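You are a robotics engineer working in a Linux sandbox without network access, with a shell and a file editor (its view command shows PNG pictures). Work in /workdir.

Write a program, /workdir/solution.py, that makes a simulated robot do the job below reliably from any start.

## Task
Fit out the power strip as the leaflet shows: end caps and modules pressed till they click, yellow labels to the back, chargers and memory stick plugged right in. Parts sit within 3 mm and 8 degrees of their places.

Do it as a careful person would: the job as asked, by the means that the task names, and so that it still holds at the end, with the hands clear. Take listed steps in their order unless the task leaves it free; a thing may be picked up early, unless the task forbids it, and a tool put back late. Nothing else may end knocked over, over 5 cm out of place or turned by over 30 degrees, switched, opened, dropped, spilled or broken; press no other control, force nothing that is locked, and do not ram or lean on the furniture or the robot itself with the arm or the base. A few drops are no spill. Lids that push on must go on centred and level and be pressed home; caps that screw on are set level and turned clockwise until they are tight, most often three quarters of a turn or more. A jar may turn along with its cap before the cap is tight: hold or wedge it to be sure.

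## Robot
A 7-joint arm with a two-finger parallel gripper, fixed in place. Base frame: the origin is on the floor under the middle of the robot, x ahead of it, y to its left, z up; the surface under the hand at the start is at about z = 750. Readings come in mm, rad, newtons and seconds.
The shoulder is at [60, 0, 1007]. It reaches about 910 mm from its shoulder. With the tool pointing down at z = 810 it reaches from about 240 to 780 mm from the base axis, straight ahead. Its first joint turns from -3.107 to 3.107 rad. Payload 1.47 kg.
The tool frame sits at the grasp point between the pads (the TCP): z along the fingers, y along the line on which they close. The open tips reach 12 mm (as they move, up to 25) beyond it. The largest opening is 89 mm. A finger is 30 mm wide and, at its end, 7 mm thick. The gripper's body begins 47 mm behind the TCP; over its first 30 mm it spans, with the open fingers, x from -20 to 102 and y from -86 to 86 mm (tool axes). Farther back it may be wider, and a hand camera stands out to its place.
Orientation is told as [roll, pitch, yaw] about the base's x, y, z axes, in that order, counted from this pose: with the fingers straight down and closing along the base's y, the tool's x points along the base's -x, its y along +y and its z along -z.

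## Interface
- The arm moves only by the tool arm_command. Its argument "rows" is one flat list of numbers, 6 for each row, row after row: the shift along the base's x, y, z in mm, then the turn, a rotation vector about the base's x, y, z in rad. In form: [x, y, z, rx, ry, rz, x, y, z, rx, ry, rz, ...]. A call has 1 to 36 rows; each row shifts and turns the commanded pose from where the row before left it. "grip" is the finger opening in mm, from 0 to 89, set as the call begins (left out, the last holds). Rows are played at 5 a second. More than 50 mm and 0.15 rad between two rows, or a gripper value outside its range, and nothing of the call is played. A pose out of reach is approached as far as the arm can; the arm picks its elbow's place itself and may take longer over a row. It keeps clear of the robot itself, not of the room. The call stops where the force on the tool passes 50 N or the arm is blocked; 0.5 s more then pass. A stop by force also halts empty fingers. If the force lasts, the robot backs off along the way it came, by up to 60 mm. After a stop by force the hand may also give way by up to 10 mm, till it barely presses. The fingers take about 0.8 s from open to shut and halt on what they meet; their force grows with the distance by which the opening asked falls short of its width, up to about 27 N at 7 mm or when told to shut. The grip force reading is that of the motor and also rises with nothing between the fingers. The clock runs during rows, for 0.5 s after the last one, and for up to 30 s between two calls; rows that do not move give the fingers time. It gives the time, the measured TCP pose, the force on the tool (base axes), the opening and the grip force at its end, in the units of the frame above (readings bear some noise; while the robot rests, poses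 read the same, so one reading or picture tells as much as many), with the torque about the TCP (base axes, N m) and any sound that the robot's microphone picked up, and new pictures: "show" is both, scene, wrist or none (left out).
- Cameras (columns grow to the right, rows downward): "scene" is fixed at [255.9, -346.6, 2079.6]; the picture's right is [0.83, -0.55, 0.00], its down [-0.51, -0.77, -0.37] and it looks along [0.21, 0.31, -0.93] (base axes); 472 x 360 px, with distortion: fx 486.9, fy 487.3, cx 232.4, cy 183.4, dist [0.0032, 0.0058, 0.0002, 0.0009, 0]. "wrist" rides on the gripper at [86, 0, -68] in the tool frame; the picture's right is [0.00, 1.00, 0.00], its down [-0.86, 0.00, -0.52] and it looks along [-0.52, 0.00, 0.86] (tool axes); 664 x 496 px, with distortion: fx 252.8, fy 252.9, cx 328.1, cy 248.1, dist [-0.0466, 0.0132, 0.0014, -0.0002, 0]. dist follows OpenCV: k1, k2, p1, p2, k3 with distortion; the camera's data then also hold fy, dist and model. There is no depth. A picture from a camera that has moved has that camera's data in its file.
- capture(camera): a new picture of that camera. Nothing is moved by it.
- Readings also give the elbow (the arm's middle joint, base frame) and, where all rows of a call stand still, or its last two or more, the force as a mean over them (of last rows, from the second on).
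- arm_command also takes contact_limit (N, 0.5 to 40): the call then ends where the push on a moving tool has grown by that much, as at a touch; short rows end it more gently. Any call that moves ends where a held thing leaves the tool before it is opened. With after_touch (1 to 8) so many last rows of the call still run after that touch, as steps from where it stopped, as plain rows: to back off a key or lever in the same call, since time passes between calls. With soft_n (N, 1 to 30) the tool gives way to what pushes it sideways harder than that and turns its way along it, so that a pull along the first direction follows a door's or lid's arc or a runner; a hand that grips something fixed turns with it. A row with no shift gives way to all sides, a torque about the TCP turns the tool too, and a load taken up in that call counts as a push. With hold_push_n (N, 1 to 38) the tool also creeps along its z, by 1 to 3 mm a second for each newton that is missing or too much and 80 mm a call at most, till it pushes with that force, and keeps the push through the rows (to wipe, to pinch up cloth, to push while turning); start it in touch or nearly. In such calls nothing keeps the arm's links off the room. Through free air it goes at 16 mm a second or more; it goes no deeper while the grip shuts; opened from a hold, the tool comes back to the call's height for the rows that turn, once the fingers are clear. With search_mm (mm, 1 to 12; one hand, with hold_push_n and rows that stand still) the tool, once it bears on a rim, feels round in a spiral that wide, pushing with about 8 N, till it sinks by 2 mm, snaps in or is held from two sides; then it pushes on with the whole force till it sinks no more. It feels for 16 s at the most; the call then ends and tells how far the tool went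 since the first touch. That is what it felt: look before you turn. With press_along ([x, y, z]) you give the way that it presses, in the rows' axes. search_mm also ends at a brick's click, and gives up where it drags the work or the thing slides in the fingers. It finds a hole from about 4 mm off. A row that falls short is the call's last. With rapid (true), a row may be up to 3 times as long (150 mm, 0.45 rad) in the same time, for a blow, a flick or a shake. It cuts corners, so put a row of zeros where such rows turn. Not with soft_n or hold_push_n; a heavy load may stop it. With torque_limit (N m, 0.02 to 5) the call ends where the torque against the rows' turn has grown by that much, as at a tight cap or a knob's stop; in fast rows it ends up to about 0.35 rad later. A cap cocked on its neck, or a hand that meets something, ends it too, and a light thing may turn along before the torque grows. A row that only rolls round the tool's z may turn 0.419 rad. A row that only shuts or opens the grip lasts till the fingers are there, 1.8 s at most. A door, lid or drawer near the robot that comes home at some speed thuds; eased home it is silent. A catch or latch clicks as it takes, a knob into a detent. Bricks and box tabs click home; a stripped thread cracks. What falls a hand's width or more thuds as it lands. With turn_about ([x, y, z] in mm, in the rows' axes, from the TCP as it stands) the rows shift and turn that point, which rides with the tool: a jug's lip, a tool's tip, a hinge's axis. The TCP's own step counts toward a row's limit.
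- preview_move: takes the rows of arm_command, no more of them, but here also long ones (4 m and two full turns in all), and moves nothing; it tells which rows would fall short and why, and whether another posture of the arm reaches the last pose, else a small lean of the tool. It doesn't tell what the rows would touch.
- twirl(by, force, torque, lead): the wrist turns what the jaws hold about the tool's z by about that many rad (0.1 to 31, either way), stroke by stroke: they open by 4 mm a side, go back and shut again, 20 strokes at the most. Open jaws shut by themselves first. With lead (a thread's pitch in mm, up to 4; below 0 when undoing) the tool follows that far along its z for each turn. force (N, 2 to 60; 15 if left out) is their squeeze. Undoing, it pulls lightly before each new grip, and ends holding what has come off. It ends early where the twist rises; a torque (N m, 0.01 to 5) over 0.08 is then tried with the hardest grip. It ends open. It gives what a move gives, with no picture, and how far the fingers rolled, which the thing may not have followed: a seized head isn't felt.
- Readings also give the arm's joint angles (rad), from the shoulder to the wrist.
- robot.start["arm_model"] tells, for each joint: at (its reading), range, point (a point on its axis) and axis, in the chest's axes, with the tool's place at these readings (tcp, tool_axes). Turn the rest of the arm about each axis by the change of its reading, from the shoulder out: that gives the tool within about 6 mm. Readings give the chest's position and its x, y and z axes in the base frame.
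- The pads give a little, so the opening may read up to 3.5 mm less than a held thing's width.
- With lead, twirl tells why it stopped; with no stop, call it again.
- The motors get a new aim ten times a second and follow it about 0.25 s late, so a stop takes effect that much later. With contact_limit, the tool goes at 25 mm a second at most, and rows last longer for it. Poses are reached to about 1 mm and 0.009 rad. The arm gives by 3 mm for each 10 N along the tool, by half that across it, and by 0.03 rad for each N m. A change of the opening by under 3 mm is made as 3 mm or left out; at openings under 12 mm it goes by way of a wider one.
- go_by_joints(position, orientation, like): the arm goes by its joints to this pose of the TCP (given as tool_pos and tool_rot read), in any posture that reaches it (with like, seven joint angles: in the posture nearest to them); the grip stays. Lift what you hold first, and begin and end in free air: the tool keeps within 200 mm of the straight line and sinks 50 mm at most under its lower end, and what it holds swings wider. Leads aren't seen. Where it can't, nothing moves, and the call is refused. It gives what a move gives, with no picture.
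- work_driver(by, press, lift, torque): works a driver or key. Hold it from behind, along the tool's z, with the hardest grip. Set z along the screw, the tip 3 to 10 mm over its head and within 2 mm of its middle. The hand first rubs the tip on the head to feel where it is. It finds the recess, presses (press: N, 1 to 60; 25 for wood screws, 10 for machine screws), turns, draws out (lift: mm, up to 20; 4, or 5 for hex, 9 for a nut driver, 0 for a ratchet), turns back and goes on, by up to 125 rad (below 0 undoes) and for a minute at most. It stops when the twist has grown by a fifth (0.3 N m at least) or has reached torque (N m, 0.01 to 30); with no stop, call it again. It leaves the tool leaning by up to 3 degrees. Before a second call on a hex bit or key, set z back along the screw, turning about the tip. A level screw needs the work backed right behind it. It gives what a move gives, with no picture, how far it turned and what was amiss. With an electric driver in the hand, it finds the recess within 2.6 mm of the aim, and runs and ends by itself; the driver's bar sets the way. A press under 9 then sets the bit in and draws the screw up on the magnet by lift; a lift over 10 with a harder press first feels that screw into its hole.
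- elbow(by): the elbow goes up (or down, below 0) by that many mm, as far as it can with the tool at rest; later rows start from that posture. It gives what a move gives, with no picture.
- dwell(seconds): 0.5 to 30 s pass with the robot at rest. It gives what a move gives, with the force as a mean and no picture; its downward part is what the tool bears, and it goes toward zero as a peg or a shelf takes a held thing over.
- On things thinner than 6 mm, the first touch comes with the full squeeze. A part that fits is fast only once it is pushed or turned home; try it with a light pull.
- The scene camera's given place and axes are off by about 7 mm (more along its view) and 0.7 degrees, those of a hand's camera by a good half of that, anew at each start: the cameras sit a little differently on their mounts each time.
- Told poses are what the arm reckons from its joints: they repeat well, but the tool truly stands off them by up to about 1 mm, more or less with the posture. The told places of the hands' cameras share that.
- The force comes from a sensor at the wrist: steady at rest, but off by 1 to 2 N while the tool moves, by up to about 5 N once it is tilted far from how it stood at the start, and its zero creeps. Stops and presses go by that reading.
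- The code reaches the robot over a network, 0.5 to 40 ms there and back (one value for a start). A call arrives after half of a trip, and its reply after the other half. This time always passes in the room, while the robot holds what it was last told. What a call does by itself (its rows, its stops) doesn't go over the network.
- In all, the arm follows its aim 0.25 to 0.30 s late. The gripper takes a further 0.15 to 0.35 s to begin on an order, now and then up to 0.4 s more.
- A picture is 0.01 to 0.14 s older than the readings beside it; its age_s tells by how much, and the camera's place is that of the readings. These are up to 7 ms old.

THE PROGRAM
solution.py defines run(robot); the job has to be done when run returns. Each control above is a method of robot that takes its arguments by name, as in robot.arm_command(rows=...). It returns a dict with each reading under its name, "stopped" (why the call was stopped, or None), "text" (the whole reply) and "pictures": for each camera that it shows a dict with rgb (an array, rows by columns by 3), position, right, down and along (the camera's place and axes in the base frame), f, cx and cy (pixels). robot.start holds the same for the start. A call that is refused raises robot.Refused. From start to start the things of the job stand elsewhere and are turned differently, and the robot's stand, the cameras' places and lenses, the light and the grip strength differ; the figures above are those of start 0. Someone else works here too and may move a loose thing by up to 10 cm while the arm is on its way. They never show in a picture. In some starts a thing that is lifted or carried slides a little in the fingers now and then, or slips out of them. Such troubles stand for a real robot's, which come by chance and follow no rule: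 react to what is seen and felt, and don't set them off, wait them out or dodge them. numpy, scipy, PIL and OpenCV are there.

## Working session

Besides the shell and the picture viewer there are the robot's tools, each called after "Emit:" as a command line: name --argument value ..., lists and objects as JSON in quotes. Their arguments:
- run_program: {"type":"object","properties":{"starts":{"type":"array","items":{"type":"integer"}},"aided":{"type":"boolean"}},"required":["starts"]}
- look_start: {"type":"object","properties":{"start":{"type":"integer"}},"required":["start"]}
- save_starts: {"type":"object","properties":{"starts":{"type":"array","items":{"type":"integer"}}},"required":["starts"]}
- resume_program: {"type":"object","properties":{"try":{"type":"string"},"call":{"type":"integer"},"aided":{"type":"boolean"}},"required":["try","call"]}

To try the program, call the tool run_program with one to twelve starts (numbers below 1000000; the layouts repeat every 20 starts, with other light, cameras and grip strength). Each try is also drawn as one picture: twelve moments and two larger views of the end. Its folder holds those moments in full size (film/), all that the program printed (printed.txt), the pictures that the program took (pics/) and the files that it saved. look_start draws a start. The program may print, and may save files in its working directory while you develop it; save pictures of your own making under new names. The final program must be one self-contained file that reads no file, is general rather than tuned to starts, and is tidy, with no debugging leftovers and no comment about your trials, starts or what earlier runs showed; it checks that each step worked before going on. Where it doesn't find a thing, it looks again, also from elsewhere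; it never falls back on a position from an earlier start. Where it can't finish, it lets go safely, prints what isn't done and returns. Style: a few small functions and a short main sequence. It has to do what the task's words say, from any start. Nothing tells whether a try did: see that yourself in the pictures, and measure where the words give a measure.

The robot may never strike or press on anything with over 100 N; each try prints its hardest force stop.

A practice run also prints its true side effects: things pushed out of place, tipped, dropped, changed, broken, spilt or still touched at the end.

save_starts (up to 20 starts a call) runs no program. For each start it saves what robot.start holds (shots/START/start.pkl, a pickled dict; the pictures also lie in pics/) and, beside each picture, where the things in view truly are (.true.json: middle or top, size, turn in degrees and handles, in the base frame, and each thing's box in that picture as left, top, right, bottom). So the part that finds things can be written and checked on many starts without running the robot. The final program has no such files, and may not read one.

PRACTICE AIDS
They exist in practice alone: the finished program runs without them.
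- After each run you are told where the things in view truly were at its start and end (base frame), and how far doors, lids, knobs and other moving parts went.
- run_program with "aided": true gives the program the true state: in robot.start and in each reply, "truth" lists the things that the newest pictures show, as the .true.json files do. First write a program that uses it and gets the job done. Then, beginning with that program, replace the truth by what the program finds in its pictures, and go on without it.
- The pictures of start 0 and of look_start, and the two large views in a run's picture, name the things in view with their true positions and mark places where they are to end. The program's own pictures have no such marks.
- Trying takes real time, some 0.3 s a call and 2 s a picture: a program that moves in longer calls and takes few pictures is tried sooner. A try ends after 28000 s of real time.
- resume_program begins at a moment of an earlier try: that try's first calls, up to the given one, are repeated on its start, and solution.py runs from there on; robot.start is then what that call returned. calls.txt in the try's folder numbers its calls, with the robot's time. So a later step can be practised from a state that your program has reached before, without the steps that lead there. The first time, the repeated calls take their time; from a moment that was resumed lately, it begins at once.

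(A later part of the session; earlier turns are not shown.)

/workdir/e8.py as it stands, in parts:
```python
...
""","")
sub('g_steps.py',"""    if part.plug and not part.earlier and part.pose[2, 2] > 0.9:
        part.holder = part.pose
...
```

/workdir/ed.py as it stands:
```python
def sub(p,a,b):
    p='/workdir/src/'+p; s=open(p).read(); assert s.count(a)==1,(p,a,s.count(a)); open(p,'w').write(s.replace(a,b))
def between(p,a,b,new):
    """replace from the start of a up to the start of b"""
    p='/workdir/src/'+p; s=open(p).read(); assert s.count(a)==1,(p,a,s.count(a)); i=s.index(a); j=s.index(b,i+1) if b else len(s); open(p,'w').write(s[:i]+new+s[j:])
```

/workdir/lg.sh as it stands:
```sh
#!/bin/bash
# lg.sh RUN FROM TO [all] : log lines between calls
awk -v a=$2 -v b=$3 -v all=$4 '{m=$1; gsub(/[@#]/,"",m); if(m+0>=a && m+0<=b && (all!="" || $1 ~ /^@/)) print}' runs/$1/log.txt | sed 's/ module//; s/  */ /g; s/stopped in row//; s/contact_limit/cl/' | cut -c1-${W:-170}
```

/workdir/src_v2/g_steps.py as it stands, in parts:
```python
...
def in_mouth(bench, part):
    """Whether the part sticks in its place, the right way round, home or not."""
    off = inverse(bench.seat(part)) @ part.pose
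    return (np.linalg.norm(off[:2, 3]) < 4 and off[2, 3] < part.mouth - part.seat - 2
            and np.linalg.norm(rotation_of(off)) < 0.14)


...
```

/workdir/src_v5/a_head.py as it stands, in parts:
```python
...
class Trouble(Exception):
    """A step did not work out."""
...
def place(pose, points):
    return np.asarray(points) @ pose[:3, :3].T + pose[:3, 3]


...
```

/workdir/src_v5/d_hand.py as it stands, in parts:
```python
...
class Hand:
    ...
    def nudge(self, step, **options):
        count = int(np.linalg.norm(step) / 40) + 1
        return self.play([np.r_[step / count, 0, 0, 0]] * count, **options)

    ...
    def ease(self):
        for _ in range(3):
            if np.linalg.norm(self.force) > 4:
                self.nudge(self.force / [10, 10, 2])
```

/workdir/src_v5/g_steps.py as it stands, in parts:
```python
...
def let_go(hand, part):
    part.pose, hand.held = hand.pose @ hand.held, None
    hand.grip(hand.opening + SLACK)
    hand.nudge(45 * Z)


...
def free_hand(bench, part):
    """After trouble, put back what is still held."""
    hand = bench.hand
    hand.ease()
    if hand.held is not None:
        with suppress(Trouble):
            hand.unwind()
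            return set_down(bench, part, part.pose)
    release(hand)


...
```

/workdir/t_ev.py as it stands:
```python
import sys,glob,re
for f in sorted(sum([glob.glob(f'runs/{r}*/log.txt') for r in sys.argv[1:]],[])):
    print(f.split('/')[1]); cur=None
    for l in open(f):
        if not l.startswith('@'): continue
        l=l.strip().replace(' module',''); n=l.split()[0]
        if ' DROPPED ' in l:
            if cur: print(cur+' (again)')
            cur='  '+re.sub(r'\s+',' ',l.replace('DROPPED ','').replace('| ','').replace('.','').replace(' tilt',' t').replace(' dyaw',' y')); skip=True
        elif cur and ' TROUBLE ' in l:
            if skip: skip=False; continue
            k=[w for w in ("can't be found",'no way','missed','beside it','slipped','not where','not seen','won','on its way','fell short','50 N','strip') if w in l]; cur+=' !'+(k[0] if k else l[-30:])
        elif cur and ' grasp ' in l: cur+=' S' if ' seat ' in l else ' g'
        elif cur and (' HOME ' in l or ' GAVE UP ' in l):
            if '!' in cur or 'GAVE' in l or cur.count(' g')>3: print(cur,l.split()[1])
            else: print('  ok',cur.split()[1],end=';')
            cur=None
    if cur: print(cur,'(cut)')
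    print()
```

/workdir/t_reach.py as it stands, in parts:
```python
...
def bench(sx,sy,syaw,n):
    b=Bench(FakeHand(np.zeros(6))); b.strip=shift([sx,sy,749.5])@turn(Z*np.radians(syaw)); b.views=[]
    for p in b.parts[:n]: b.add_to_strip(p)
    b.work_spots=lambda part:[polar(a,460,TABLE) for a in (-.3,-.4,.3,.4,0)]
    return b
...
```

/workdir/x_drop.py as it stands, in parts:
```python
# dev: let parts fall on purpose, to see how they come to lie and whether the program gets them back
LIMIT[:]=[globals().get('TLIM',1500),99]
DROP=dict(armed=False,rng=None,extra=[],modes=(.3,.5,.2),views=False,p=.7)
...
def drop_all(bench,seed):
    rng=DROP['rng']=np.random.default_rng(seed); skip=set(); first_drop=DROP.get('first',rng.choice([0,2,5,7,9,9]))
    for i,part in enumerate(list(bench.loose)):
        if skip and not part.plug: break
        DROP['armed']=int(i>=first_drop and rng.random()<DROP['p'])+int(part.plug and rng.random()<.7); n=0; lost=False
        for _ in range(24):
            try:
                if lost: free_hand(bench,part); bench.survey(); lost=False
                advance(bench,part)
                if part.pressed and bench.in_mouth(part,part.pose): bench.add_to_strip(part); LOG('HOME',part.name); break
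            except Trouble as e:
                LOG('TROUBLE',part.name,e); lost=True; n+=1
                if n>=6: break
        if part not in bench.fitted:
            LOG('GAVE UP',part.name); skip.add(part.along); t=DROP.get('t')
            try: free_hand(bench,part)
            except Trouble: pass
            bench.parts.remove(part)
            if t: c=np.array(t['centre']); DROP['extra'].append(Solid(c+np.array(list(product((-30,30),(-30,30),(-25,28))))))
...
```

Emit:
resume_program --try "028_start216" --call 85 --aided true

```text
start 216: the program ran to its end; ended at 192 s after 0 calls; force stops 0; side effects: rail end1 is still touched; picture: runs/031_start216/film.png
truly, at the start (base frame, mm): power strip middle [620.0, -40.0, 771.0], turned -90.0 degrees; end cap middle [599.0, -330.0, 776.0], turned -104.0 degrees; end cap middle [588.0, -414.0, 776.0], turned -87.0 degrees; switch module middle [685.0, 265.0, 773.0], turned -86.0 degrees; white socket module middle [685.0, 187.0, 773.0], turned -96.0 degrees; orange socket module middle [685.0, 343.0, 773.0], turned -81.0 degrees; usb module middle [600.0, 235.0, 773.0], turned -93.0 degrees; network module middle [600.0, 345.0, 773.0], turned -85.0 degrees; video module middle [535.0, 78.0, 760.0], turned 5.0 degrees; blank module middle [600.0, 290.0, 773.0], turned -88.0 degrees; white charger middle [678.0, -396.0, 791.0], turned -97.0 degrees; black charger middle [687.0, -326.0, 791.0], turned -97.0 degrees; memory stick middle [669.0, -467.0, 791.0], turned -97.0 degrees; parts tray middle [665.0, 265.0, 755.0], turned -90.0 degrees
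truly, at the end (base frame, mm): power strip middle [620.0, -40.0, 771.0], turned -90.0 degrees; end cap middle [620.0, 91.0, 781.0], turned -90.0 degrees; end cap middle [620.0, -172.0, 782.0], turned -90.0 degrees; switch module middle [685.0, 265.0, 773.0], turned -86.0 degrees; white socket module middle [685.0, 187.0, 773.0], turned -96.0 degrees; orange socket module middle [685.0, 343.0, 773.0], turned -81.0 degrees; usb module middle [600.0, 235.0, 773.0], turned -93.0 degrees; network module middle [600.0, 345.0, 773.0], turned -85.0 degrees; video module middle [535.0, 78.0, 760.0], turned 5.0 degrees; blank module middle [600.0, 290.0, 773.0], turned -88.0 degrees; white charger middle [678.0, -396.0, 791.0], turned -97.0 degrees; black charger middle [687.0, -326.0, 791.0], turned -97.0 degrees; memory stick middle [669.0, -467.0, 791.0], turned -97.0 degrees; parts tray middle [653.0, -393.0, 763.0], turned -97.0 degrees; spray bottle middle [864.0, -281.0, 850.0], turned -71.0 degrees; spray head middle [866.0, -286.0, 884.0], turned -71.0 degrees
truly, parts that move: spray trigger turns from 0 (shut) to 19 (open) degrees: -0 at the start, -0 to -0 on the way, -0 at the end
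time_s: 192.0
tool_pos: [620.1, -179.7, 806.7]
tool_rot: [-0.004, -0.087, 1.571]
wrist_force: [0.5, 0.9, 1.6]
mean force: [-0.15, -1.11, 7.43]
moment: [-0.21, 0.06, -0.01]
opening: 58.0
grip_force: 25.5
joint angles: [-0.232, 0.602, -0.124, 1.681, 0.197, 0.897, 1.11]
elbow: [262.0, -54.1, 1219.2]
joints allow a turn about the tool's z of: [2.269, -4.712]
the tool went since the first touch: [-3.9, -1.0, -30.0]
chest position: [-0.0, 0.1, 1007.0]
chest axes: [[1.0, 0.0, 0.0], [0.0, 1.0, 0.0], [0.0, 0.0, 1.0]]
stopped in row 3: it sank and bears again, or is held from two sides; the commanded pose is now the measured one
```

Emit:
resume_program --try "028_start216" --call 381 --aided true

```text
start 216: the program ran to its end; ended at 641 s after 0 calls; force stops 1, the hardest at 53 N; side effects: rail stick is still touched; picture: runs/032_start216/film.png
truly, at the start (base frame, mm): power strip middle [620.0, -40.0, 771.0], turned -90.0 degrees; end cap middle [599.0, -330.0, 776.0], turned -104.0 degrees; end cap middle [588.0, -414.0, 776.0], turned -87.0 degrees; switch module middle [685.0, 265.0, 773.0], turned -86.0 degrees; white socket module middle [685.0, 187.0, 773.0], turned -96.0 degrees; orange socket module middle [685.0, 343.0, 773.0], turned -81.0 degrees; usb module middle [600.0, 235.0, 773.0], turned -93.0 degrees; network module middle [600.0, 345.0, 773.0], turned -85.0 degrees; video module middle [535.0, 78.0, 760.0], turned 5.0 degrees; blank module middle [600.0, 290.0, 773.0], turned -88.0 degrees; white charger middle [678.0, -396.0, 791.0], turned -97.0 degrees; black charger middle [687.0, -326.0, 791.0], turned -97.0 degrees; memory stick middle [669.0, -467.0, 791.0], turned -97.0 degrees; parts tray middle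 [665.0, 265.0, 755.0], turned -90.0 degrees
truly, at the end (base frame, mm): power strip middle [620.0, -40.0, 771.0], turned -90.0 degrees; end cap middle [620.0, 91.0, 781.0], turned -90.0 degrees; end cap middle [620.0, -171.0, 781.0], turned -90.0 degrees; switch module middle [620.0, 52.0, 785.0], turned -90.0 degrees; white socket module middle [620.0, 6.0, 784.0], turned -90.0 degrees; orange socket module middle [620.0, -39.0, 783.0], turned -90.0 degrees; usb module middle [620.0, -74.0, 785.0], turned -90.0 degrees; network module middle [620.0, -97.0, 786.0], turned -90.0 degrees; video module middle [403.0, 167.0, 769.0], turned 58.0 degrees; blank module middle [599.0, 290.0, 773.0], turned -88.0 degrees; white charger middle [396.0, -8.0, 760.0], turned -63.0 degrees; black charger middle [380.0, -60.0, 760.0], turned -115.0 degrees; memory stick middle [624.0, -84.0, 893.0], turned 89.0 degrees; spray head middle [866.0, -286.0, 884.0], turned -71.0 degrees; spray bottle middle [864.0, -281.0, 850.0], turned -71.0 degrees; leaflet middle [911.0, 42.0, 883.0], turned -84.0 degrees
truly, parts that move: spray trigger turns from 0 (shut) to 19 (open) degrees: -0 at the start, -0 to -0 on the way, -0 at the end; spray nozzle turns from 0 (shut) to 90 (open) degrees: 0 at the start, 0 to 0 on the way, 0 at the end
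time_s: 640.5
tool_pos: [623.8, -94.9, 930.2]
tool_rot: [-0.016, 0.545, -1.586]
wrist_force: [0.4, -0.2, 0.0]
moment: [0.01, 0.06, 0.02]
opening: 18.1
grip_force: 25.9
joint angles: [-0.511, 0.527, 0.195, 1.491, 0.421, 1.351, -2.03]
elbow: [232.0, -85.2, 1233.9]
joints allow a turn about the tool's z of: [5.236, -1.047]
chest position: [-0.0, 0.1, 1007.0]
chest axes: [[1.0, 0.0, 0.0], [0.0, 1.0, 0.0], [0.0, 0.0, 1.0]]
stops so far: 1, the hardest at 53 N
```

```bash
cd /workdir && awk '{t=$2; d=t-p; p=t; if($1>88) printf "%s",($4=="capture"?"\nC"$1" ":sprintf("%.1f ",d))}' runs/028_start216/calls.txt | awk 'NF>6'
```

```text
C92 2.1 2.8 2.0 1.7 1.1 2.6 
C99 1.1 1.4 2.1 1.0 1.0 0.9 1.0 0.9 1.0 0.9 1.0 1.7 1.2 1.9 
C116 2.1 2.7 1.9 1.8 1.1 2.9 
C123 1.1 1.3 2.2 1.0 1.0 0.9 1.0 1.0 0.9 1.0 1.7 1.1 2.0 
C139 2.0 2.8 2.0 1.7 1.1 3.3 
C146 1.1 1.3 2.2 1.0 0.9 1.0 1.0 0.9 0.9 1.0 1.0 0.9 2.2 1.1 2.0 
C164 2.2 2.8 2.2 1.7 1.0 2.7 
C171 1.0 1.4 1.8 1.1 1.0 0.9 1.0 0.9 1.0 0.9 1.0 0.9 1.0 0.9 1.0 0.9 1.8 1.2 1.9 
C193 1.6 2.7 2.0 1.7 1.2 3.3 
C200 1.1 1.4 1.8 1.1 1.0 0.9 1.0 0.9 1.0 0.9 1.0 0.9 1.0 0.9 1.0 1.0 1.7 1.1 2.0 
C222 2.1 2.8 2.0 1.8 0.9 1.4 1.6 
C230 2.0 1.2 1.8 1.1 1.7 2.4 1.1 1.9 
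C239 1.8 2.7 2.0 1.7 1.2 4.9 2.0 
C247 1.9 1.2 1.8 1.1 1.8 2.2 3.4 2.0 
C256 2.2 2.8 1.8 1.7 1.0 4.5 
C263 1.1 1.3 1.8 1.0 1.0 1.0 0.9 1.0 0.9 1.0 0.9 1.0 0.9 1.0 0.9 1.0 0.9 2.2 1.1 2.0 
C286 1.7 2.8 1.7 1.8 0.9 3.4 
C293 1.1 1.4 1.7 1.0 0.9 1.0 0.9 1.0 1.0 0.9 1.7 1.2 2.0 
C307 3.2 2.4 1.5 1.3 1.0 0.9 1.0 0.9 1.0 0.9 1.0 0.9 1.0 1.1 2.4 
C325 1.9 2.8 2.0 1.7 1.1 3.5 
C332 1.1 1.0 1.6 1.1 0.9 1.0 0.9 1.0 0.9 1.0 0.9 1.0 1.7 1.2 2.4 
C350 2.1 2.8 2.0 1.7 1.3 3.3 2.5 
C358 1.1 0.9 1.5 3.4 0.9 1.0 1.0 0.9 1.0 0.9 1.0 1.9 1.2 2.1 
C375 2.0 2.8 2.0 1.7 1.2 6.9 2.6 
C383 1.1 1.0 1.6 1.0 1.0 1.0 0.9 1.0 0.9 1.0 1.7 1.2 1.9 
```

```bash
cd /workdir && for f in runs/01[4-9]*/log.txt runs/02*/log.txt; do grep -m1 "stops so far" $f | sed "s|^|${f:5:13}|; s/  */ /g" | cut -c1-290; done; echo; cat runs/02[1-9]*/log.txt | grep search_mm | sed 's/.*stopped in row [0-9]*: //; s/.*\[.*\] op.*} $/none/' | cut -c1-70 | sort | uniq -c | sort -rn | head; cat runs/02[1-9]*/log.txt | grep "'like'" | sed 's/.*1.2, 0\]}//' | cut -c1-100 | sort | uniq -c
```

```text
018_start122/ #290 t688 p[520.2, 153.2, 828.0] r[0.003, -0.002, 3.142] F[-0.7, -0.1, 1.4] op 27.9 ['stops so far: 1, the hardest at 50 N', 'stopped in row 2: the force on the tool passed its limit at 50 N (the readings are from after the stop)']
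026_start188/ #151 t273 p[613.3, 69.7, 816.1] r[0.007, -0.021, -2.32] F[0.2, -0.7, -0.9] op 45.0 ['stops so far: 1, the hardest at 50 N', 'stopped in row 2: the force on the tool passed its limit at 50 N (the readings are from after the stop)']

     66 it sank and bears again, or is held from two sides']
      1    #499 t956 p[511.5, -45.8, 827.0] r[0.021, -0.019, -1.886] F[7.5, -7
      1    #387 t642 p[571.3, -25.3, 848.4] r[0.014, 0.002, 1.56] F[-2.0, -3.8
      1    #374 t611 p[521.0, 23.2, 850.0] r[0.012, -0.009, 1.557] F[2.2, -2.0
      1    #371 t619 p[533.0, 14.8, 849.4] r[-0.012, -0.021, 1.243] F[-2.7, 1.
      1    #369 t619 p[521.9, 23.4, 848.8] r[0.012, -0.008, 1.564] F[1.1, 0.3,
      1    #366 t612 p[608.6, 65.6, 850.4] r[0.005, 0.033, -2.288] F[5.4, 6.7,
      1    #197 t422 p[516.5, 105.8, 817.0] r[-0.005, 0.028, 1.599] F[0.6, -8.
    177  
      1     #1 t1 p[258.4, 332.5, 1030.1] r[0.0, -0.002, 0.0] F[0.2, 0.1, 0.0] op 89.0  
     12  ['stops so far: 1, the hardest at 50 N']
```

```bash
cd /workdir && W=175 ./lg.sh 026_start188 140 160 all; echo; W=175 ./lg.sh 018_start122 285 291 all
```

```text
 #140 t262 p[613.4, 70.2, 833.0] r[0.0, -0.035, -2.319] F[-0.5, -0.3, -1.4] op 45.0 {'cl': 5} [' 1: TOUCH']
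 #141 t263 p[613.5, 70.2, 833.0] r[0.0, -0.037, -2.319] F[-2.8, -0.4, 4.1] op 45.0 
 #142 t264 p[613.5, 70.1, 831.3] r[0.0, -0.037, -2.319] F[-4.3, -0.7, 6.5] op 45.0 
 #143 t265 p[613.3, 69.9, 828.8] r[-0.001, -0.037, -2.319] F[-4.5, -0.2, 6.6] op 45.0 
 #144 t266 p[613.3, 69.9, 827.9] r[0.001, -0.033, -2.32] F[-4.9, -0.4, 9.4] op 45.0 
 #145 t267 p[613.4, 69.9, 827.1] r[0.0, -0.033, -2.32] F[-7.1, -0.8, 13.5] op 45.0 
 #146 t268 p[613.2, 70.1, 826.3] r[0.003, -0.031, -2.32] F[-7.0, -1.6, 16.4] op 45.0 
 #147 t269 p[613.2, 69.8, 825.5] r[0.005, -0.029, -2.319] F[-6.5, -1.1, 18.9] op 45.0 
 #148 t270 p[613.0, 69.7, 822.5] r[0.006, -0.026, -2.321] F[-5.9, -1.8, 17.7] op 45.0 
 #149 t271 p[612.8, 69.5, 820.9] r[0.005, -0.023, -2.321] F[-5.7, -1.8, 20.8] op 45.0 
 #150 t272 p[613.4, 69.6, 820.2] r[0.009, -0.024, -2.321] F[-8.3, -1.5, 25.5] op 45.0 
 #151 t273 p[613.3, 69.7, 816.1] r[0.007, -0.021, -2.32] F[0.2, -0.7, -0.9] op 45.0 ['stops so far: 1, the hardest at 50 N', ' 2: the force on the tool passed its limit at 50 
@151 TROUBLE usb  2: the force on the tool passed its limit at 50 N (the readings are from after the stop); the commanded pose is now the measured one
 #152 t274 p[614.2, 69.5, 867.8] r[0.014, -0.026, -2.32] F[0.2, -0.3, -0.7] op 45.0 ['stops so far: 1, the hardest at 50 N']
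 #153 t278 p[548.8, 325.7, 867.2] r[-0.012, -0.028, 1.526] F[0.2, -0.4, -0.8] op 45.0 ['stops so far: 1, the hardest at 50 N']
 #154 t280 p[549.5, 325.1, 841.6] r[-0.009, -0.035, 1.518] F[0.3, -0.3, -1.2] op 45.0 {'cl': 8} ['stops so far: 1, the hardest at 50 N']
@155 held usb 0.8 at [550.1 334.6 809.1] yaw -93 tilt 2 ERR [ 0.1 0.6 -0.9] dyaw -0.1 ttilt 1 moved [ 0.6 -0.15 -1.93] [ 0.08 2.16 -0.04]
 #156 t282 p[549.8, 324.5, 812.6] r[-0.002, -0.072, 1.518] F[0.2, -0.2, -0.8] op 45.0 {'cl': 8} ['stops so far: 1, the hardest at 50 N']
 #157 t284 p[550.3, 324.4, 804.8] r[-0.002, -0.072, 1.518] F[-0.4, -0.7, -0.1] op 45.0 {'cl': 3} ['stops so far: 1, the hardest at 50 N', ' 2: TOUCH']
 #158 t285 p[550.3, 324.4, 804.9] r[-0.002, -0.072, 1.518] F[0.1, -0.5, -0.6] op 55.2 {'grip': 55.0} ['stops so far: 1, the hardest at 50 N']
 #159 t286 p[550.0, 324.0, 849.6] r[-0.002, -0.072, 1.518] F[0.3, -0.1, -0.6] op 55.2 ['stops so far: 1, the hardest at 50 N']
 #160 t288 p[550.4, 323.8, 1030.5] r[-0.002, -0.072, 1.518] F[0.4, -0.1, -0.6] op 55.2 ['stops so far: 1, the hardest at 50 N']

 #285 t681 p[519.6, 152.6, 828.2] r[0.004, -0.002, -3.142] F[-5.9, -1.1, 12.3] op 27.9 
 #286 t682 p[519.6, 152.6, 828.1] r[0.004, -0.002, -3.14] F[-7.0, -1.1, 17.2] op 28.6 
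 #287 t683 p[519.6, 152.9, 827.8] r[0.004, 0.002, -3.14] F[-6.9, -1.7, 21.7] op 28.6 
 #288 t685 p[519.8, 152.3, 826.0] r[0.003, 0.002, 3.142] F[-6.9, -2.2, 24.4] op 36.7 
 #289 t687 p[520.0, 152.5, 826.9] r[0.003, 0.0, 3.142] F[-10.1, -3.2, 31.0] op 30.9 
 #290 t688 p[520.2, 153.2, 828.0] r[0.003, -0.002, 3.142] F[-0.7, -0.1, 1.4] op 27.9 ['stops so far: 1, the hardest at 50 N', ' 2: the force on the tool passed its limit at 50
@290 TROUBLE  2: the force on the tool passed its limit at 50 N (the readings are from after the stop); the commanded pose is now the measured one
```

```bash
cd /workdir && python - <<'EOF'
from ed import *
sub('g_steps.py','''    """After trouble, put back what is still held."""
    hand = bench.hand
    hand.ease()
    if hand.held is not None:
        with suppress(Trouble):
''','''    """After trouble, put back what is still held, unless it already sticks in its place."""
    hand = bench.hand
    hand.ease()
    if hand.held is not None:
        if bench.in_mouth(part, hand.pose @ hand.held):
            return let_go(hand, part)
        with suppress(Trouble):
''')
s=open('x_drop.py').read()
s=s.replace("DROP['armed']=int(i>=first_drop and rng.random()<DROP['p'])+int(part.plug and rng.random()<.7)","DROP['armed']=3 if part.shape is STICK else int(part.plug and rng.random()<.6); DROP['modes']=(.3,.45,.25) if part.shape is STICK else (.1,.2,.7)")
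s=s.replace("globals().get('TLIM',1500)","1700").replace("if n>=6: break","if n>=(8 if part.shape is STICK else 5): break").replace("for _ in range(24)","for _ in range(30)")
open('x_drop2.py','w').write(s)
EOF
python build.py x_drop2.py
```

```text
1453 lines
```

Emit:
run_program --starts '[220,222,224,225,228,231,232,235]' --aided true

```text
start 220: the program ran to its end; ended at 1336 s after 750 calls; force stops 0; side effects: none; picture: runs/033_start220/film.png
truly, at the start (base frame, mm): power strip middle [586.0, 2.0, 771.0], turned -81.0 degrees; end cap middle [566.0, -240.0, 776.0], turned -97.0 degrees; end cap middle [566.0, -325.0, 776.0], turned -80.0 degrees; switch module middle [619.0, 327.0, 773.0], turned -80.0 degrees; white socket module middle [627.0, 249.0, 773.0], turned -90.0 degrees; orange socket module middle [610.0, 404.0, 773.0], turned -75.0 degrees; usb module middle [538.0, 288.0, 773.0], turned -87.0 degrees; network module middle [526.0, 397.0, 773.0], turned -79.0 degrees; video module middle [562.0, 229.0, 764.0], turned -104.0 degrees; blank module middle [532.0, 343.0, 773.0], turned -82.0 degrees; white charger middle [653.0, -295.0, 791.0], turned -90.0 degrees; black charger middle [653.0, -225.0, 791.0], turned -90.0 degrees; memory stick middle [653.0, -367.0, 791.0], turned -90.0 degrees; parts tray middle [628.0, -295.0, 763.0], turned -90.0 degrees; spray head middle [816.0, -236.0, 884.0], turned -71.0 degrees; spray trigger middle [826.0, -265.0, 960.0], turned to -0.0 degrees (shut 0.0, open 19.0)
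truly, at the end (base frame, mm): power strip middle [586.0, 2.0, 771.0], turned -81.0 degrees; end cap middle [608.0, -127.0, 781.0], turned -81.0 degrees; end cap middle [565.0, 131.0, 781.0], turned -81.0 degrees; switch module middle [571.0, 93.0, 784.0], turned -81.0 degrees; white socket module middle [578.0, 48.0, 784.0], turned -81.0 degrees; orange socket module middle [586.0, 3.0, 784.0], turned -81.0 degrees; usb module middle [592.0, -31.0, 784.0], turned -81.0 degrees; network module middle [596.0, -54.0, 784.0], turned -81.0 degrees; video module middle [600.0, -77.0, 784.0], turned -81.0 degrees; blank module middle [603.0, -100.0, 784.0], turned -81.0 degrees; white charger middle [578.0, 48.0, 819.0], turned -81.0 degrees; black charger middle [586.0, 3.0, 819.0], turned 99.0 degrees; memory stick middle [538.0, -76.0, 754.0], turned -17.0 degrees; spray head middle [816.0, -236.0, 884.0], turned -71.0 degrees; parts tray middle [628.0, -295.0, 763.0], turned -90.0 degrees; spray bottle middle [814.0, -231.0, 850.0], turned -71.0 degrees
truly, parts that move: spray trigger turns from 0 (shut) to 19 (open) degrees: -0 at the start, -0 to -0 on the way, -0 at the end

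start 222: the program ran to its end; ended at 989 s after 559 calls; force stops 0; side effects: none; picture: runs/033_start222/film.png
truly, at the start (base frame, mm): power strip middle [520.0, 60.0, 771.0], turned -90.0 degrees; end cap middle [483.0, -222.0, 776.0], turned -109.0 degrees; end cap middle [465.0, -305.0, 776.0], turned -92.0 degrees; switch module middle [557.0, 379.0, 773.0], turned -91.0 degrees; white socket module middle [550.0, 301.0, 773.0], turned -101.0 degrees; orange socket module middle [563.0, 457.0, 773.0], turned -86.0 degrees; usb module middle [469.0, 356.0, 773.0], turned -98.0 degrees; network module middle [478.0, 466.0, 773.0], turned -90.0 degrees; video module middle [476.0, 297.0, 764.0], turned 82.0 degrees; blank module middle [474.0, 411.0, 773.0], turned -93.0 degrees; white charger middle [556.0, -295.0, 791.0], turned -102.0 degrees; black charger middle [572.0, -227.0, 791.0], turned -102.0 degrees; memory stick middle [541.0, -365.0, 791.0], turned -102.0 degrees; parts tray middle [532.0, -289.0, 763.0], turned -102.0 degrees; spray head middle [766.0, -186.0, 884.0], turned -71.0 degrees; spray trigger middle [776.0, -215.0, 960.0], turned to -0.0 degrees (shut 0.0, open 19.0)
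truly, at the end (base frame, mm): power strip middle [520.0, 60.0, 771.0], turned -90.0 degrees; end cap middle [520.0, -71.0, 781.0], turned -90.0 degrees; end cap middle [520.0, 191.0, 781.0], turned -90.0 degrees; switch module middle [520.0, 152.0, 784.0], turned -90.0 degrees; white socket module middle [520.0, 107.0, 784.0], turned -90.0 degrees; orange socket module middle [520.0, 61.0, 784.0], turned -90.0 degrees; usb module middle [520.0, 26.0, 783.0], turned -90.0 degrees; network module middle [520.0, 3.0, 785.0], turned -90.0 degrees; video module middle [520.0, -20.0, 784.0], turned -90.0 degrees; blank module middle [520.0, -44.0, 783.0], turned -90.0 degrees; white charger middle [520.0, 106.0, 819.0], turned -90.0 degrees; black charger middle [520.0, 61.0, 819.0], turned -90.0 degrees; memory stick middle [520.0, 26.0, 819.0], turned 90.0 degrees; spray bottle middle [764.0, -181.0, 850.0], turned -71.0 degrees; parts tray middle [532.0, -289.0, 763.0], turned -103.0 degrees; leaflet middle [794.0, 163.0, 883.0], turned -94.0 degrees
truly, parts that move: spray trigger turns from 0 (shut) to 19 (open) degrees: -0 at the start, -0 to -0 on the way, -0 at the end

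start 224: the program ran to its end; ended at 1301 s after 725 calls; force stops 0; side effects: none; picture: runs/033_start224/film.png
truly, at the start (base frame, mm): power strip middle [545.0, -51.0, 771.0], turned -74.0 degrees; end cap middle [497.0, -318.0, 776.0], turned -106.0 degrees; end cap middle [483.0, -402.0, 776.0], turned -89.0 degrees; switch module middle [585.0, 265.0, 773.0], turned -86.0 degrees; white socket module middle [585.0, 187.0, 773.0], turned -96.0 degrees; orange socket module middle [585.0, 343.0, 773.0], turned -81.0 degrees; usb module middle [500.0, 235.0, 773.0], turned -93.0 degrees; network module middle [500.0, 345.0, 773.0], turned -85.0 degrees; video module middle [425.0, 159.0, 760.0], turned 27.0 degrees; blank module middle [500.0, 290.0, 773.0], turned -88.0 degrees; white charger middle [574.0, -386.0, 791.0], turned -99.0 degrees; black charger middle [585.0, -317.0, 791.0], turned -99.0 degrees; memory stick middle [562.0, -458.0, 791.0], turned -99.0 degrees; spray head middle [766.0, -286.0, 884.0], turned -71.0 degrees; parts tray middle [549.0, -382.0, 763.0], turned -99.0 degrees
truly, at the end (base frame, mm): power strip middle [544.0, -51.0, 771.0], turned -74.0 degrees; end cap middle [581.0, -177.0, 781.0], turned -74.0 degrees; end cap middle [508.0, 75.0, 781.0], turned -74.0 degrees; switch module middle [518.0, 38.0, 784.0], turned -74.0 degrees; white socket module middle [531.0, -6.0, 784.0], turned -74.0 degrees; orange socket module middle [544.0, -50.0, 784.0], turned -74.0 degrees; usb module middle [554.0, -83.0, 783.0], turned -74.0 degrees; network module middle [560.0, -106.0, 784.0], turned -74.0 degrees; video module middle [567.0, -128.0, 784.0], turned -74.0 degrees; blank module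 middle [573.0, -151.0, 784.0], turned -74.0 degrees; white charger middle [531.0, -6.0, 819.0], turned 106.0 degrees; black charger middle [544.0, -50.0, 819.0], turned 106.0 degrees; memory stick middle [554.0, -83.0, 819.0], turned 106.0 degrees; spray bottle middle [764.0, -281.0, 850.0], turned -71.0 degrees; spray head middle [766.0, -286.0, 884.0], turned -71.0 degrees; leaflet middle [804.0, 67.0, 883.0], turned -92.0 degrees

start 225: the program ran to its end; ended at 1250 s after 669 calls; force stops 0; side effects: none; picture: runs/033_start225/film.png
truly, at the start (base frame, mm): power strip middle [570.0, 110.0, 771.0], turned -90.0 degrees; end cap middle [513.0, -149.0, 776.0], turned -91.0 degrees; end cap middle [523.0, -233.0, 776.0], turned -74.0 degrees; switch module middle [635.0, 415.0, 773.0], turned -86.0 degrees; white socket module middle [635.0, 337.0, 773.0], turned -96.0 degrees; orange socket module middle [635.0, 493.0, 773.0], turned -81.0 degrees; usb module middle [550.0, 385.0, 773.0], turned -93.0 degrees; network module middle [550.0, 495.0, 773.0], turned -85.0 degrees; video module middle [440.0, 218.0, 760.0], turned -75.0 degrees; blank module middle [550.0, 440.0, 773.0], turned -88.0 degrees; white charger middle [606.0, -194.0, 791.0], turned -84.0 degrees; black charger middle [598.0, -124.0, 791.0], turned -84.0 degrees; memory stick middle [614.0, -265.0, 791.0], turned -84.0 degrees
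truly, at the end (base frame, mm): power strip middle [571.0, 110.0, 771.0], turned -90.0 degrees; end cap middle [571.0, -21.0, 780.0], turned -90.0 degrees; end cap middle [570.0, 241.0, 781.0], turned -90.0 degrees; switch module middle [571.0, 202.0, 784.0], turned -90.0 degrees; white socket module middle [571.0, 156.0, 784.0], turned -90.0 degrees; orange socket module middle [571.0, 111.0, 785.0], turned -90.0 degrees; usb module middle [571.0, 76.0, 784.0], turned -90.0 degrees; network module middle [571.0, 53.0, 784.0], turned -90.0 degrees; video module middle [571.0, 29.0, 784.0], turned -90.0 degrees; blank module middle [571.0, 6.0, 784.0], turned -90.0 degrees; white charger middle [570.0, 157.0, 819.0], turned 90.0 degrees; black charger middle [571.0, 111.0, 820.0], turned 90.0 degrees; memory stick middle [508.0, 79.0, 759.0], turned -151.0 degrees; parts tray middle [581.0, -197.0, 763.0], turned -84.0 degrees; spray head middle [816.0, -136.0, 884.0], turned -71.0 degrees; spray bottle middle [814.0, -131.0, 850.0], turned -71.0 degrees
truly, parts that move: spray trigger turns from 0 (shut) to 19 (open) degrees: -0 at the start, -0 to -0 on the way, -0 at the end; spray nozzle turns from 0 (shut) to 90 (open) degrees: 0 at the start, 0 to 0 on the way, 0 at the end

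start 228: the program ran to its end; ended at 1551 s after 820 calls; force stops 2, the hardest at 50 N; side effects: none; picture: runs/033_start228/film.png
truly, at the start (base frame, mm): power strip middle [584.0, 39.0, 771.0], turned 47.0 degrees; end cap middle [524.0, -211.0, 776.0], turned -97.0 degrees; end cap middle [524.0, -296.0, 776.0], turned -80.0 degrees; switch module middle [635.0, 365.0, 773.0], turned -86.0 degrees; white socket module middle [635.0, 287.0, 773.0], turned -96.0 degrees; orange socket module middle [635.0, 443.0, 773.0], turned -81.0 degrees; usb module middle [550.0, 335.0, 773.0], turned -93.0 degrees; network module middle [550.0, 445.0, 773.0], turned -85.0 degrees; video module middle [446.0, 255.0, 760.0], turned 161.0 degrees; blank module middle [550.0, 390.0, 773.0], turned -88.0 degrees; white charger middle [611.0, -266.0, 791.0], turned -90.0 degrees; black charger middle [611.0, -196.0, 791.0], turned -90.0 degrees; memory stick middle [611.0, -338.0, 791.0], turned -90.0 degrees
truly, at the end (base frame, mm): power strip middle [584.0, 39.0, 771.0], turned 47.0 degrees; end cap middle [495.0, -57.0, 781.0], turned 47.0 degrees; end cap middle [673.0, 135.0, 781.0], turned 47.0 degrees; switch module middle [521.0, -29.0, 784.0], turned 47.0 degrees; white socket module middle [553.0, 5.0, 784.0], turned 47.0 degrees; orange socket module middle [584.0, 38.0, 784.0], turned 47.0 degrees; usb module middle [607.0, 63.0, 783.0], turned 48.0 degrees; network module middle [623.0, 81.0, 784.0], turned 47.0 degrees; video module middle [639.0, 98.0, 784.0], turned 47.0 degrees; blank module middle [655.0, 115.0, 783.0], turned 47.0 degrees; white charger middle [553.0, 5.0, 819.0], turned 47.0 degrees; black charger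 middle [584.0, 38.0, 819.0], turned 47.0 degrees; memory stick middle [607.0, 63.0, 818.0], turned -133.0 degrees; leaflet middle [860.0, 110.0, 883.0], turned -85.0 degrees; spray head middle [816.0, -186.0, 884.0], turned -71.0 degrees; spray bottle middle [814.0, -181.0, 850.0], turned -71.0 degrees
truly, parts that move: spray trigger turns from 0 (shut) to 19 (open) degrees: -0 at the start, -0 to -0 on the way, -0 at the end; spray nozzle turns from 0 (shut) to 90 (open) degrees: 0 at the start, 0 to 0 on the way, 0 at the end

start 231: the program ran to its end; ended at 1208 s after 661 calls; force stops 0; side effects: none; picture: runs/033_start231/film.png
truly, at the start (base frame, mm): power strip middle [547.0, 0.0, 771.0], turned 101.0 degrees; end cap middle [511.0, -244.0, 776.0], turned -101.0 degrees; end cap middle [505.0, -329.0, 776.0], turned -84.0 degrees; switch module middle [585.0, 315.0, 773.0], turned -86.0 degrees; white socket module middle [585.0, 237.0, 773.0], turned -96.0 degrees; orange socket module middle [585.0, 393.0, 773.0], turned -81.0 degrees; usb module middle [500.0, 285.0, 773.0], turned -93.0 degrees; network module middle [500.0, 395.0, 773.0], turned -85.0 degrees; video module middle [421.0, 242.0, 760.0], turned -174.0 degrees; blank module middle [500.0, 340.0, 773.0], turned -88.0 degrees; white charger middle [594.0, -306.0, 791.0], turned -94.0 degrees; black charger middle [599.0, -236.0, 791.0], turned -94.0 degrees; memory stick middle [589.0, -377.0, 791.0], turned -94.0 degrees; parts tray middle [565.0, 315.0, 755.0], turned -90.0 degrees
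truly, at the end (base frame, mm): power strip middle [547.0, 0.0, 771.0], turned 101.0 degrees; end cap middle [522.0, 129.0, 781.0], turned 101.0 degrees; end cap middle [571.0, -129.0, 781.0], turned 101.0 degrees; switch module middle [564.0, -91.0, 784.0], turned 101.0 degrees; white socket module middle [555.0, -46.0, 784.0], turned 101.0 degrees; orange socket module middle [547.0, -1.0, 784.0], turned 101.0 degrees; usb module middle [541.0, 33.0, 783.0], turned 101.0 degrees; network module middle [536.0, 56.0, 785.0], turned 101.0 degrees; video module middle [532.0, 79.0, 784.0], turned 101.0 degrees; blank module middle [528.0, 102.0, 784.0], turned 101.0 degrees; white charger middle [555.0, -46.0, 819.0], turned 101.0 degrees; black charger middle [547.0, -1.0, 819.0], turned -79.0 degrees; memory stick middle [541.0, 33.0, 818.0], turned -79.0 degrees; leaflet middle [799.0, 73.0, 883.0], turned -89.0 degrees; parts tray middle [565.0, 315.0, 755.0], turned -90.0 degrees; spray bottle middle [764.0, -231.0, 850.0], turned -71.0 degrees
truly, parts that move: spray trigger turns from 0 (shut) to 19 (open) degrees: -0 at the start, -0 to -0 on the way, -0 at the end; spray nozzle turns from 0 (shut) to 90 (open) degrees: 0 at the start, 0 to 0 on the way, 0 at the end

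start 232: the program ran to its end; ended at 1181 s after 650 calls; force stops 0; side effects: none; picture: runs/033_start232/film.png
truly, at the start (base frame, mm): power strip middle [546.0, 53.0, 771.0], turned -109.0 degrees; end cap middle [502.0, -218.0, 776.0], turned -94.0 degrees; end cap middle [506.0, -303.0, 776.0], turned -77.0 degrees; switch module middle [576.0, 352.0, 773.0], turned -85.0 degrees; white socket module middle [577.0, 274.0, 773.0], turned -95.0 degrees; orange socket module middle [575.0, 430.0, 773.0], turned -80.0 degrees; usb module middle [491.0, 321.0, 773.0], turned -92.0 degrees; network module middle [490.0, 431.0, 773.0], turned -84.0 degrees; video module middle [493.0, 284.0, 764.0], turned 89.0 degrees; blank module middle [490.0, 376.0, 773.0], turned -87.0 degrees; white charger middle [592.0, -268.0, 791.0], turned -87.0 degrees; black charger middle [588.0, -198.0, 791.0], turned -87.0 degrees; memory stick middle [596.0, -340.0, 791.0], turned -87.0 degrees; parts tray middle [556.0, 352.0, 755.0], turned -89.0 degrees
truly, at the end (base frame, mm): power strip middle [546.0, 53.0, 771.0], turned -109.0 degrees; end cap middle [503.0, -71.0, 781.0], turned -109.0 degrees; end cap middle [588.0, 177.0, 781.0], turned -109.0 degrees; switch module middle [575.0, 140.0, 784.0], turned -109.0 degrees; white socket module middle [561.0, 97.0, 784.0], turned -109.0 degrees; orange socket module middle [546.0, 54.0, 784.0], turned -109.0 degrees; usb module middle [535.0, 21.0, 784.0], turned -109.0 degrees; network module middle [527.0, -1.0, 784.0], turned -109.0 degrees; video module middle [520.0, -23.0, 784.0], turned -109.0 degrees; blank module middle [512.0, -45.0, 783.0], turned -108.0 degrees; white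 charger middle [561.0, 97.0, 819.0], turned -109.0 degrees; black charger middle [546.0, 54.0, 819.0], turned -109.0 degrees; memory stick middle [686.0, -36.0, 754.0], turned 39.0 degrees; spray head middle [766.0, -186.0, 884.0], turned -71.0 degrees; spray bottle middle [764.0, -181.0, 850.0], turned -71.0 degrees; parts tray middle [566.0, -269.0, 763.0], turned -87.0 degrees
truly, parts that move: spray trigger turns from 0 (shut) to 19 (open) degrees: -0 at the start, -0 to -0 on the way, -0 at the end

start 235: the program ran to its end; ended at 1094 s after 610 calls; force stops 0; side effects: none; picture: runs/033_start235/film.png
truly, at the start (base frame, mm): power strip middle [533.0, 16.0, 771.0], turned -112.0 degrees; end cap middle [497.0, -284.0, 776.0], turned -84.0 degrees; end cap middle [516.0, -367.0, 776.0], turned -67.0 degrees; switch module middle [585.0, 315.0, 773.0], turned -86.0 degrees; white socket module middle [585.0, 237.0, 773.0], turned -96.0 degrees; orange socket module middle [585.0, 393.0, 773.0], turned -81.0 degrees; usb module middle [500.0, 285.0, 773.0], turned -93.0 degrees; network module middle [500.0, 395.0, 773.0], turned -85.0 degrees; video module middle [404.0, 260.0, 760.0], turned 44.0 degrees; blank module middle [500.0, 340.0, 773.0], turned -88.0 degrees; white charger middle [594.0, -318.0, 791.0], turned -77.0 degrees; black charger middle [579.0, -250.0, 791.0], turned -77.0 degrees; memory stick middle [610.0, -388.0, 791.0], turned -77.0 degrees; parts tray middle [565.0, 315.0, 755.0], turned -90.0 degrees
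truly, at the end (base frame, mm): power strip middle [532.0, 16.0, 771.0], turned -112.0 degrees; end cap middle [482.0, -105.0, 781.0], turned -113.0 degrees; end cap middle [582.0, 137.0, 781.0], turned -112.0 degrees; switch module middle [567.0, 101.0, 784.0], turned -112.0 degrees; white socket module middle [550.0, 59.0, 784.0], turned -113.0 degrees; orange socket module middle [532.0, 17.0, 784.0], turned -112.0 degrees; usb module middle [519.0, -15.0, 784.0], turned -112.0 degrees; network module middle [510.0, -37.0, 784.0], turned -112.0 degrees; video module middle [501.0, -58.0, 784.0], turned -112.0 degrees; blank module middle [493.0, -80.0, 785.0], turned -113.0 degrees; white charger middle [550.0, 59.0, 819.0], turned -113.0 degrees; black charger middle [532.0, 17.0, 819.0], turned -112.0 degrees; memory stick middle [519.0, -16.0, 819.0], turned -113.0 degrees; parts tray middle [570.0, -324.0, 763.0], turned -77.0 degrees; spray bottle middle [764.0, -231.0, 850.0], turned -71.0 degrees; leaflet middle [819.0, 87.0, 883.0], turned -95.0 degrees
truly, parts that move: spray trigger turns from 0 (shut) to 19 (open) degrees: -0 at the start, -0 to -0 on the way, -0 at the end
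```

```bash
cd /workdir && python t_ev.py 033 | cut -c1-210
```

```text
033_start220
  ok white;  ok black;  @518 memory stick hover [ -1 141 9] t 90 y 1 g S (again)
  @575 memory stick tray [ 224 -128 5] t 90 y 56 g !beside it g !beside it g !beside it g !beside it g !beside it g S (again)
  @750 memory stick approach [ 35 -60 5] t 90 y 64 GAVE

033_start222
  @396 memory stick hover [ -20 -141 9] t 90 y 8 g S (again)
  @450 memory stick hover [ 4 -154 4] t 90 y 122 g S (again)
  ok memory;
033_start224
  ok white;  ok black;  @534 memory stick tray [ 308 -120 8] t 90 y -136 g !beside it g S (again)
  @610 memory stick hover [ 24 120 4] t 90 y -174 g S (again)
  ok memory;
033_start225
  @309 white charger tray [404 75 21] t 91 y 72 g S !beside it g S HOME
  ok black;  @509 memory stick approach [ 27 -16 63] t 89 y 98 !no way !no way !not seen g !beside it g !beside it g !beside it !no way GAVE

033_start228
  ok white;  ok black;  @458 memory stick approach [ 25 -184 5] t 90 y 55 !on its way g !on its way g S (again)
  @555 memory stick approach [-8 75 10] t 90 y 180 g !missed g g S (again)
  @653 memory stick approach [25 84 10] t 90 y 162 g g g S !50 N HOME

033_start231
  ok black;  @470 memory stick approach [-18 99 5] t 90 y -33 g S (again)
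  @520 memory stick tray [-201 159 5] t 90 y 165 g S (again)
  ok memory;
033_start232
  ok white;  @418 memory stick tray [293 163 25] t 42 y 22 !not where !no way g !beside it g !beside it !not where g g S (again)
  @598 memory stick approach [ 40 -98 4] t 90 y 139 g S (again)
  @650 memory stick hover [ 5 162 4] t 90 y 148 GAVE

033_start235
  ok white;  @442 memory stick tray [243 188 30] t 90 y 175 g S (again)
  @493 memory stick hover [27 2 58] t 89 y 60 g S (again)
  ok memory;
```

```bash
cd /workdir && W=165 ./lg.sh 033_start225 509 700 | grep -v "strip 0\|^@[0-9]* strip" | sed 's/memory stick //'; echo; grep -B2 "its limit at" runs/033_start228/log.txt | sed 's/  */ /g' | cut -c1-200; W=165 ./lg.sh 033_start228 458 530 | grep -v " strip " | sed 's/memory stick //'
```

```text
@509 DROPPED approach | [ 27. -16. 63.] tilt 89 dyaw 98
@509 TROUBLE it slipped out of the fingers
@528 found 0.55 at [533. 44.9 761.5] yaw -16 tilt 90 ERR [-22. -5.1 -51.5] dyaw -25.1 ttilt 89
@528 TROUBLE there is no way to take hold of it
@547 found 0.53 at [533.2 44.8 762. ] yaw -117 tilt 90 ERR [-21.8 -5.2 -51. ] dyaw -125.6 ttilt 89
@547 TROUBLE there is no way to take hold of it
@566 found 0.6 at [574.9 77.4 810.3] yaw -85 tilt 2 ERR [19.9 27.4 -2.7] dyaw -94.3 ttilt 89
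@570 pressed False over seat -4.99
@573 check 0.26 [ 0.36 0.3 -7.13] at [571.1 76.4 811.1] yaw -90 tilt 0 ERR [16.1 26.4 -1.9] dyaw -98.8 ttilt 89
@573 TROUBLE it is not seen in its place
@592 found 0.59 at [551.9 50.2 812.3] yaw 153 tilt 68 ERR [-3.1 0.2 -0.7] dyaw 143.6 ttilt 89
@594 not at its place 0.53 at [551.9 50.2 812.3] yaw 153 tilt 68 ERR [-3.1 0.2 -0.7] dyaw 143.6 ttilt 89
@594 close 0.68 at [549.8 57.5 804.9] yaw -102 tilt 90 ERR [-5.2 7.5 -8.1] dyaw -111.2 ttilt 89
@596 not at its place 0.54 at [549.8 57.5 804.9] yaw -102 tilt 90 ERR [-5.2 7.5 -8.1] dyaw -111.2 ttilt 89
@596 close 0.54 at [548.1 53.3 804.8] yaw -130 tilt 90 ERR [-6.9 3.3 -8.2] dyaw -138.8 ttilt 89
@596 grasp [463.34 339.73 758.9 ] w 9 tcp [-0. 25.5 27.2] z [ 0. -1. -0.] x [-0. 0. -1.]
@599 TROUBLE the fingers met something beside it
@619 found 0.54 at [548.2 53. 802.6] yaw 16 tilt 90 ERR [-5.8 3. -9.4] dyaw 7.3 ttilt 90
@621 not at its place 0.63 at [548.2 53. 802.6] yaw 16 tilt 90 ERR [-5.8 3. -9.4] dyaw 7.3 ttilt 90
@621 close 0.63 at [546.4 52.1 802.5] yaw 27 tilt 90 ERR [-7.6 2.1 -9.5] dyaw 18.5 ttilt 90
@621 grasp [463.34 339.73 758.9 ] w 9 tcp [ -0. -28.3 27.2] z [ 0. 1. -0.] x [-0. -0. -1.]
@624 TROUBLE the fingers met something beside it
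@644 found 0.61 at [547.5 51.7 799.9] yaw 20 tilt 90 ERR [ -6.5 1.7 -12.1] dyaw 10.7 ttilt 90
@646 not at its place 0.62 at [547.5 51.7 799.9] yaw 20 tilt 90 ERR [ -6.5 1.7 -12.1] dyaw 10.7 ttilt 90
@646 close 0.62 at [546.3 55.4 799.8] yaw 17 tilt 90 ERR [ -7.7 5.4 -12.2] dyaw 8.0 ttilt 90
@646 grasp [463.34 339.73 758.9 ] w 9 tcp [ -0. -31.25 38.73] z [ 0. 0.98 -0.17] x [-0. -0.17 -0.98]
@649 TROUBLE the fingers met something beside it
@669 found 0.75 at [511.4 81.2 761.6] yaw 119 tilt 92 ERR [3.4 2.2 2.6] dyaw -90.0 ttilt 90
@669 TROUBLE there is no way to take hold of it
@669 GAVE UP memory stick

 #146 t273 p[614.5, 70.6, 821.2] r[0.0, -0.029, -2.323] F[-7.1, -1.0, 23.5] op 45.1 
 #147 t274 p[614.4, 70.7, 820.8] r[0.005, -0.03, -2.323] F[-7.2, -1.6, 27.3] op 45.1 
 #148 t275 p[614.4, 71.1, 816.1] r[0.003, -0.025, -2.318] F[0.2, -0.3, 0.1] op 44.8 ['heard: snap', 'stops so far: 1, the hardest at 50 N', 'stopped in row 2: the force on the tool passed its limit at
@148 TROUBLE usb module stopped in row 2: the force on the tool passed its limit at 50 N (the readings are from after the stop); the commanded pose is now the measured one
--
 #778 t1480 p[612.1, 66.4, 874.1] r[-0.016, 0.012, 2.386] F[-5.0, 0.8, 28.8] op 0.0 ['stops so far: 1, the hardest at 50 N']
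 #779 t1480 p[612.1, 66.5, 874.0] r[-0.017, 0.014, 2.386] F[-6.0, -0.2, 33.0] op 0.0 ['stops so far: 1, the hardest at 50 N']
 #780 t1482 p[611.0, 65.5, 870.5] r[-0.012, 0.01, 2.388] F[-1.1, -0.3, 4.5] op 0.0 ['heard: snap', 'stops so far: 2, the hardest at 50 N', 'stopped in row 2: the force on the tool passed its limit at 
@780 TROUBLE memory stick stopped in row 2: the force on the tool passed its limit at 50 N (the readings are from after the stop); the commanded pose is now the measured one
@458 DROPPED approach | [ 25. -184. 5.] tilt 90 dyaw 55
@458 TROUBLE it slipped out of the fingers
@477 found 0.65 at [757.8 -44.6 753. ] yaw 94 tilt 92 ERR [-0.2 -0.6 -1. ] dyaw -8.1 ttilt 90
@479 TROUBLE the hand met something on its way
@498 found 0.69 at [758.5 -44.3 753.4] yaw -85 tilt 87 ERR [ 0.5 -0.3 -0.6] dyaw 172.8 ttilt 90
@501 close 0.85 at [757.3 -43.8 752. ] yaw -85 tilt 90 ERR [-0.7 0.2 -2. ] dyaw 173.2 ttilt 90
@501 grasp [508.88 189.78 754.4 ] w 18 tcp [23.91 -0. 27.2 ] z [-1. 0. -0.] x [ 0. -0. -1.]
@504 TROUBLE the hand met something on its way
@523 found 0.7 at [758.5 -44.2 753.1] yaw -85 tilt 87 ERR [ 0.5 -0.2 -0.9] dyaw 172.6 ttilt 90
@526 close 0.82 at [758. -43.7 753.3] yaw -88 tilt 87 ERR [-0. 0.3 -0.7] dyaw 170.4 ttilt 90
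@526 grasp [508.88 189.78 754.4 ] w 55 tcp [20.84 9.1 27.35] z [-1. -0. -0.] x [-0. 1. 0.]
```

```bash
cd /workdir && python - <<'EOF'
from ed import *
between('d_hand.py','''        self.clicks += 'snap' in self.reading['text']''','''    def nudge(self''','''        clicked, stopped = 'snap' in self.reading['text'], self.reading['stopped'] or ''
        self.clicks += clicked
        if self.held is not None and (self.opening < opening - 4 or 'left the tool' in stopped):
            self.held = None
            raise Trouble('it slipped out of the fingers')
        touched = 'as much as was asked' in stopped
        if stopped and not (touched or clicked or 'left the tool' in stopped or 'search_mm' in options):
            raise Trouble(stopped)
        return touched

''')
EOF
grep -h "snap" runs/02[1-9]*/log.txt runs/033*/log.txt | grep -o "\['.*" | sed 's/stops so far[^N]*N//; s/row [0-9]*/row/' | cut -c1-90 | sort | uniq -c | sort -rn | head -8
python build.py final; awk 'length>116' solution.py; grep -n "LOG\|ERR\|open(\|pickle\|truth" solution.py; python - <<'EOF'
import ast,collections,re
s=open('/workdir/solution.py').read(); t=ast.parse(s)
names=[n.name for n in ast.walk(t) if isinstance(n,(ast.FunctionDef,ast.ClassDef))]+[x.id for n in t.body if isinstance(n,ast.Assign) for tt in n.targets for x in ast.walk(tt) if isinstance(x,ast.Name)]+[a.asname or a.name for n in t.body if isinstance(n,(ast.Import,ast.ImportFrom)) for a in n.names]
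print('unused:',[n for n in names if len(re.findall(r'\b'+n+r'\b',s))<2])
L=sorted([(n.end_lineno-n.lineno+1,n.name) for n in ast.walk(t) if isinstance(n,ast.FunctionDef)],reverse=True); print(len(L),L[:8])
EOF
grep -n "#" solution.py | grep -v "# ---" | cut -c1-130
```

```text
    453 ['heard: snap']
     27 ['heard: snap', 'stopped in row: TOUCH']
     11 ['heard: snap', '']
      2 ['heard: snap', '', 'stopped in row: the force on the tool passed its limit at 50 N (the r
      1 ['the tool went since the first touch: [1.1, 0.4, -33.5]', 'heard: snap', 'stopped in row:
      1 ['the tool went since the first touch: [0.3, -1.4, -33.9]', 'heard: snap', 'stopped in row
      1 ['the tool went since the first touch: [0.3, -0.6, -32.5]', 'heard: snap', 'stopped in row
      1 ['the tool went since the first touch: [0.2, 0.3, -33.2]', 'heard: snap', 'stopped in row:
1346 lines
unused: []
145 [(45, 'rough_poses'), (35, 'fit'), (31, 'pick'), (25, 'goals'), (24, 'calibrate'), (23, 'grasps'), (19, 'astray'), (18, 'look_for')]
74:# For greys: the brightness, relative to the table, where they begin to fit, fit fully, still do so, and no longer.
256:    along: float        # its place along the strip
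257:    seat: float         # height of its lowest point over the table when home
258:    mouth: float        # the same when it just begins to enter
259:    stand: float = 3    # the same when it stands ready, in a tray or holder
261:    pressed: bool = False   # heard or felt to be home
262:    staged: bool = False    # set down on bare table, ready to be tipped over
263:    snags: tuple = ()       # where the fingertips met something on their way to it
264:    earlier: tuple = ()     # views of the table from before it was last picked up
622:        self.mount = np.zeros(6)    # how far the camera truly sits off its told place
623:        self.held = None            # a held part's pose in the tool frame
751:        self.back = np.inf      # the x from which on the leaflet may stand
980:SLACK = 10      # how much wider than a part the fingers open
985:    tool: np.ndarray    # the tool's pose in the part's frame
```

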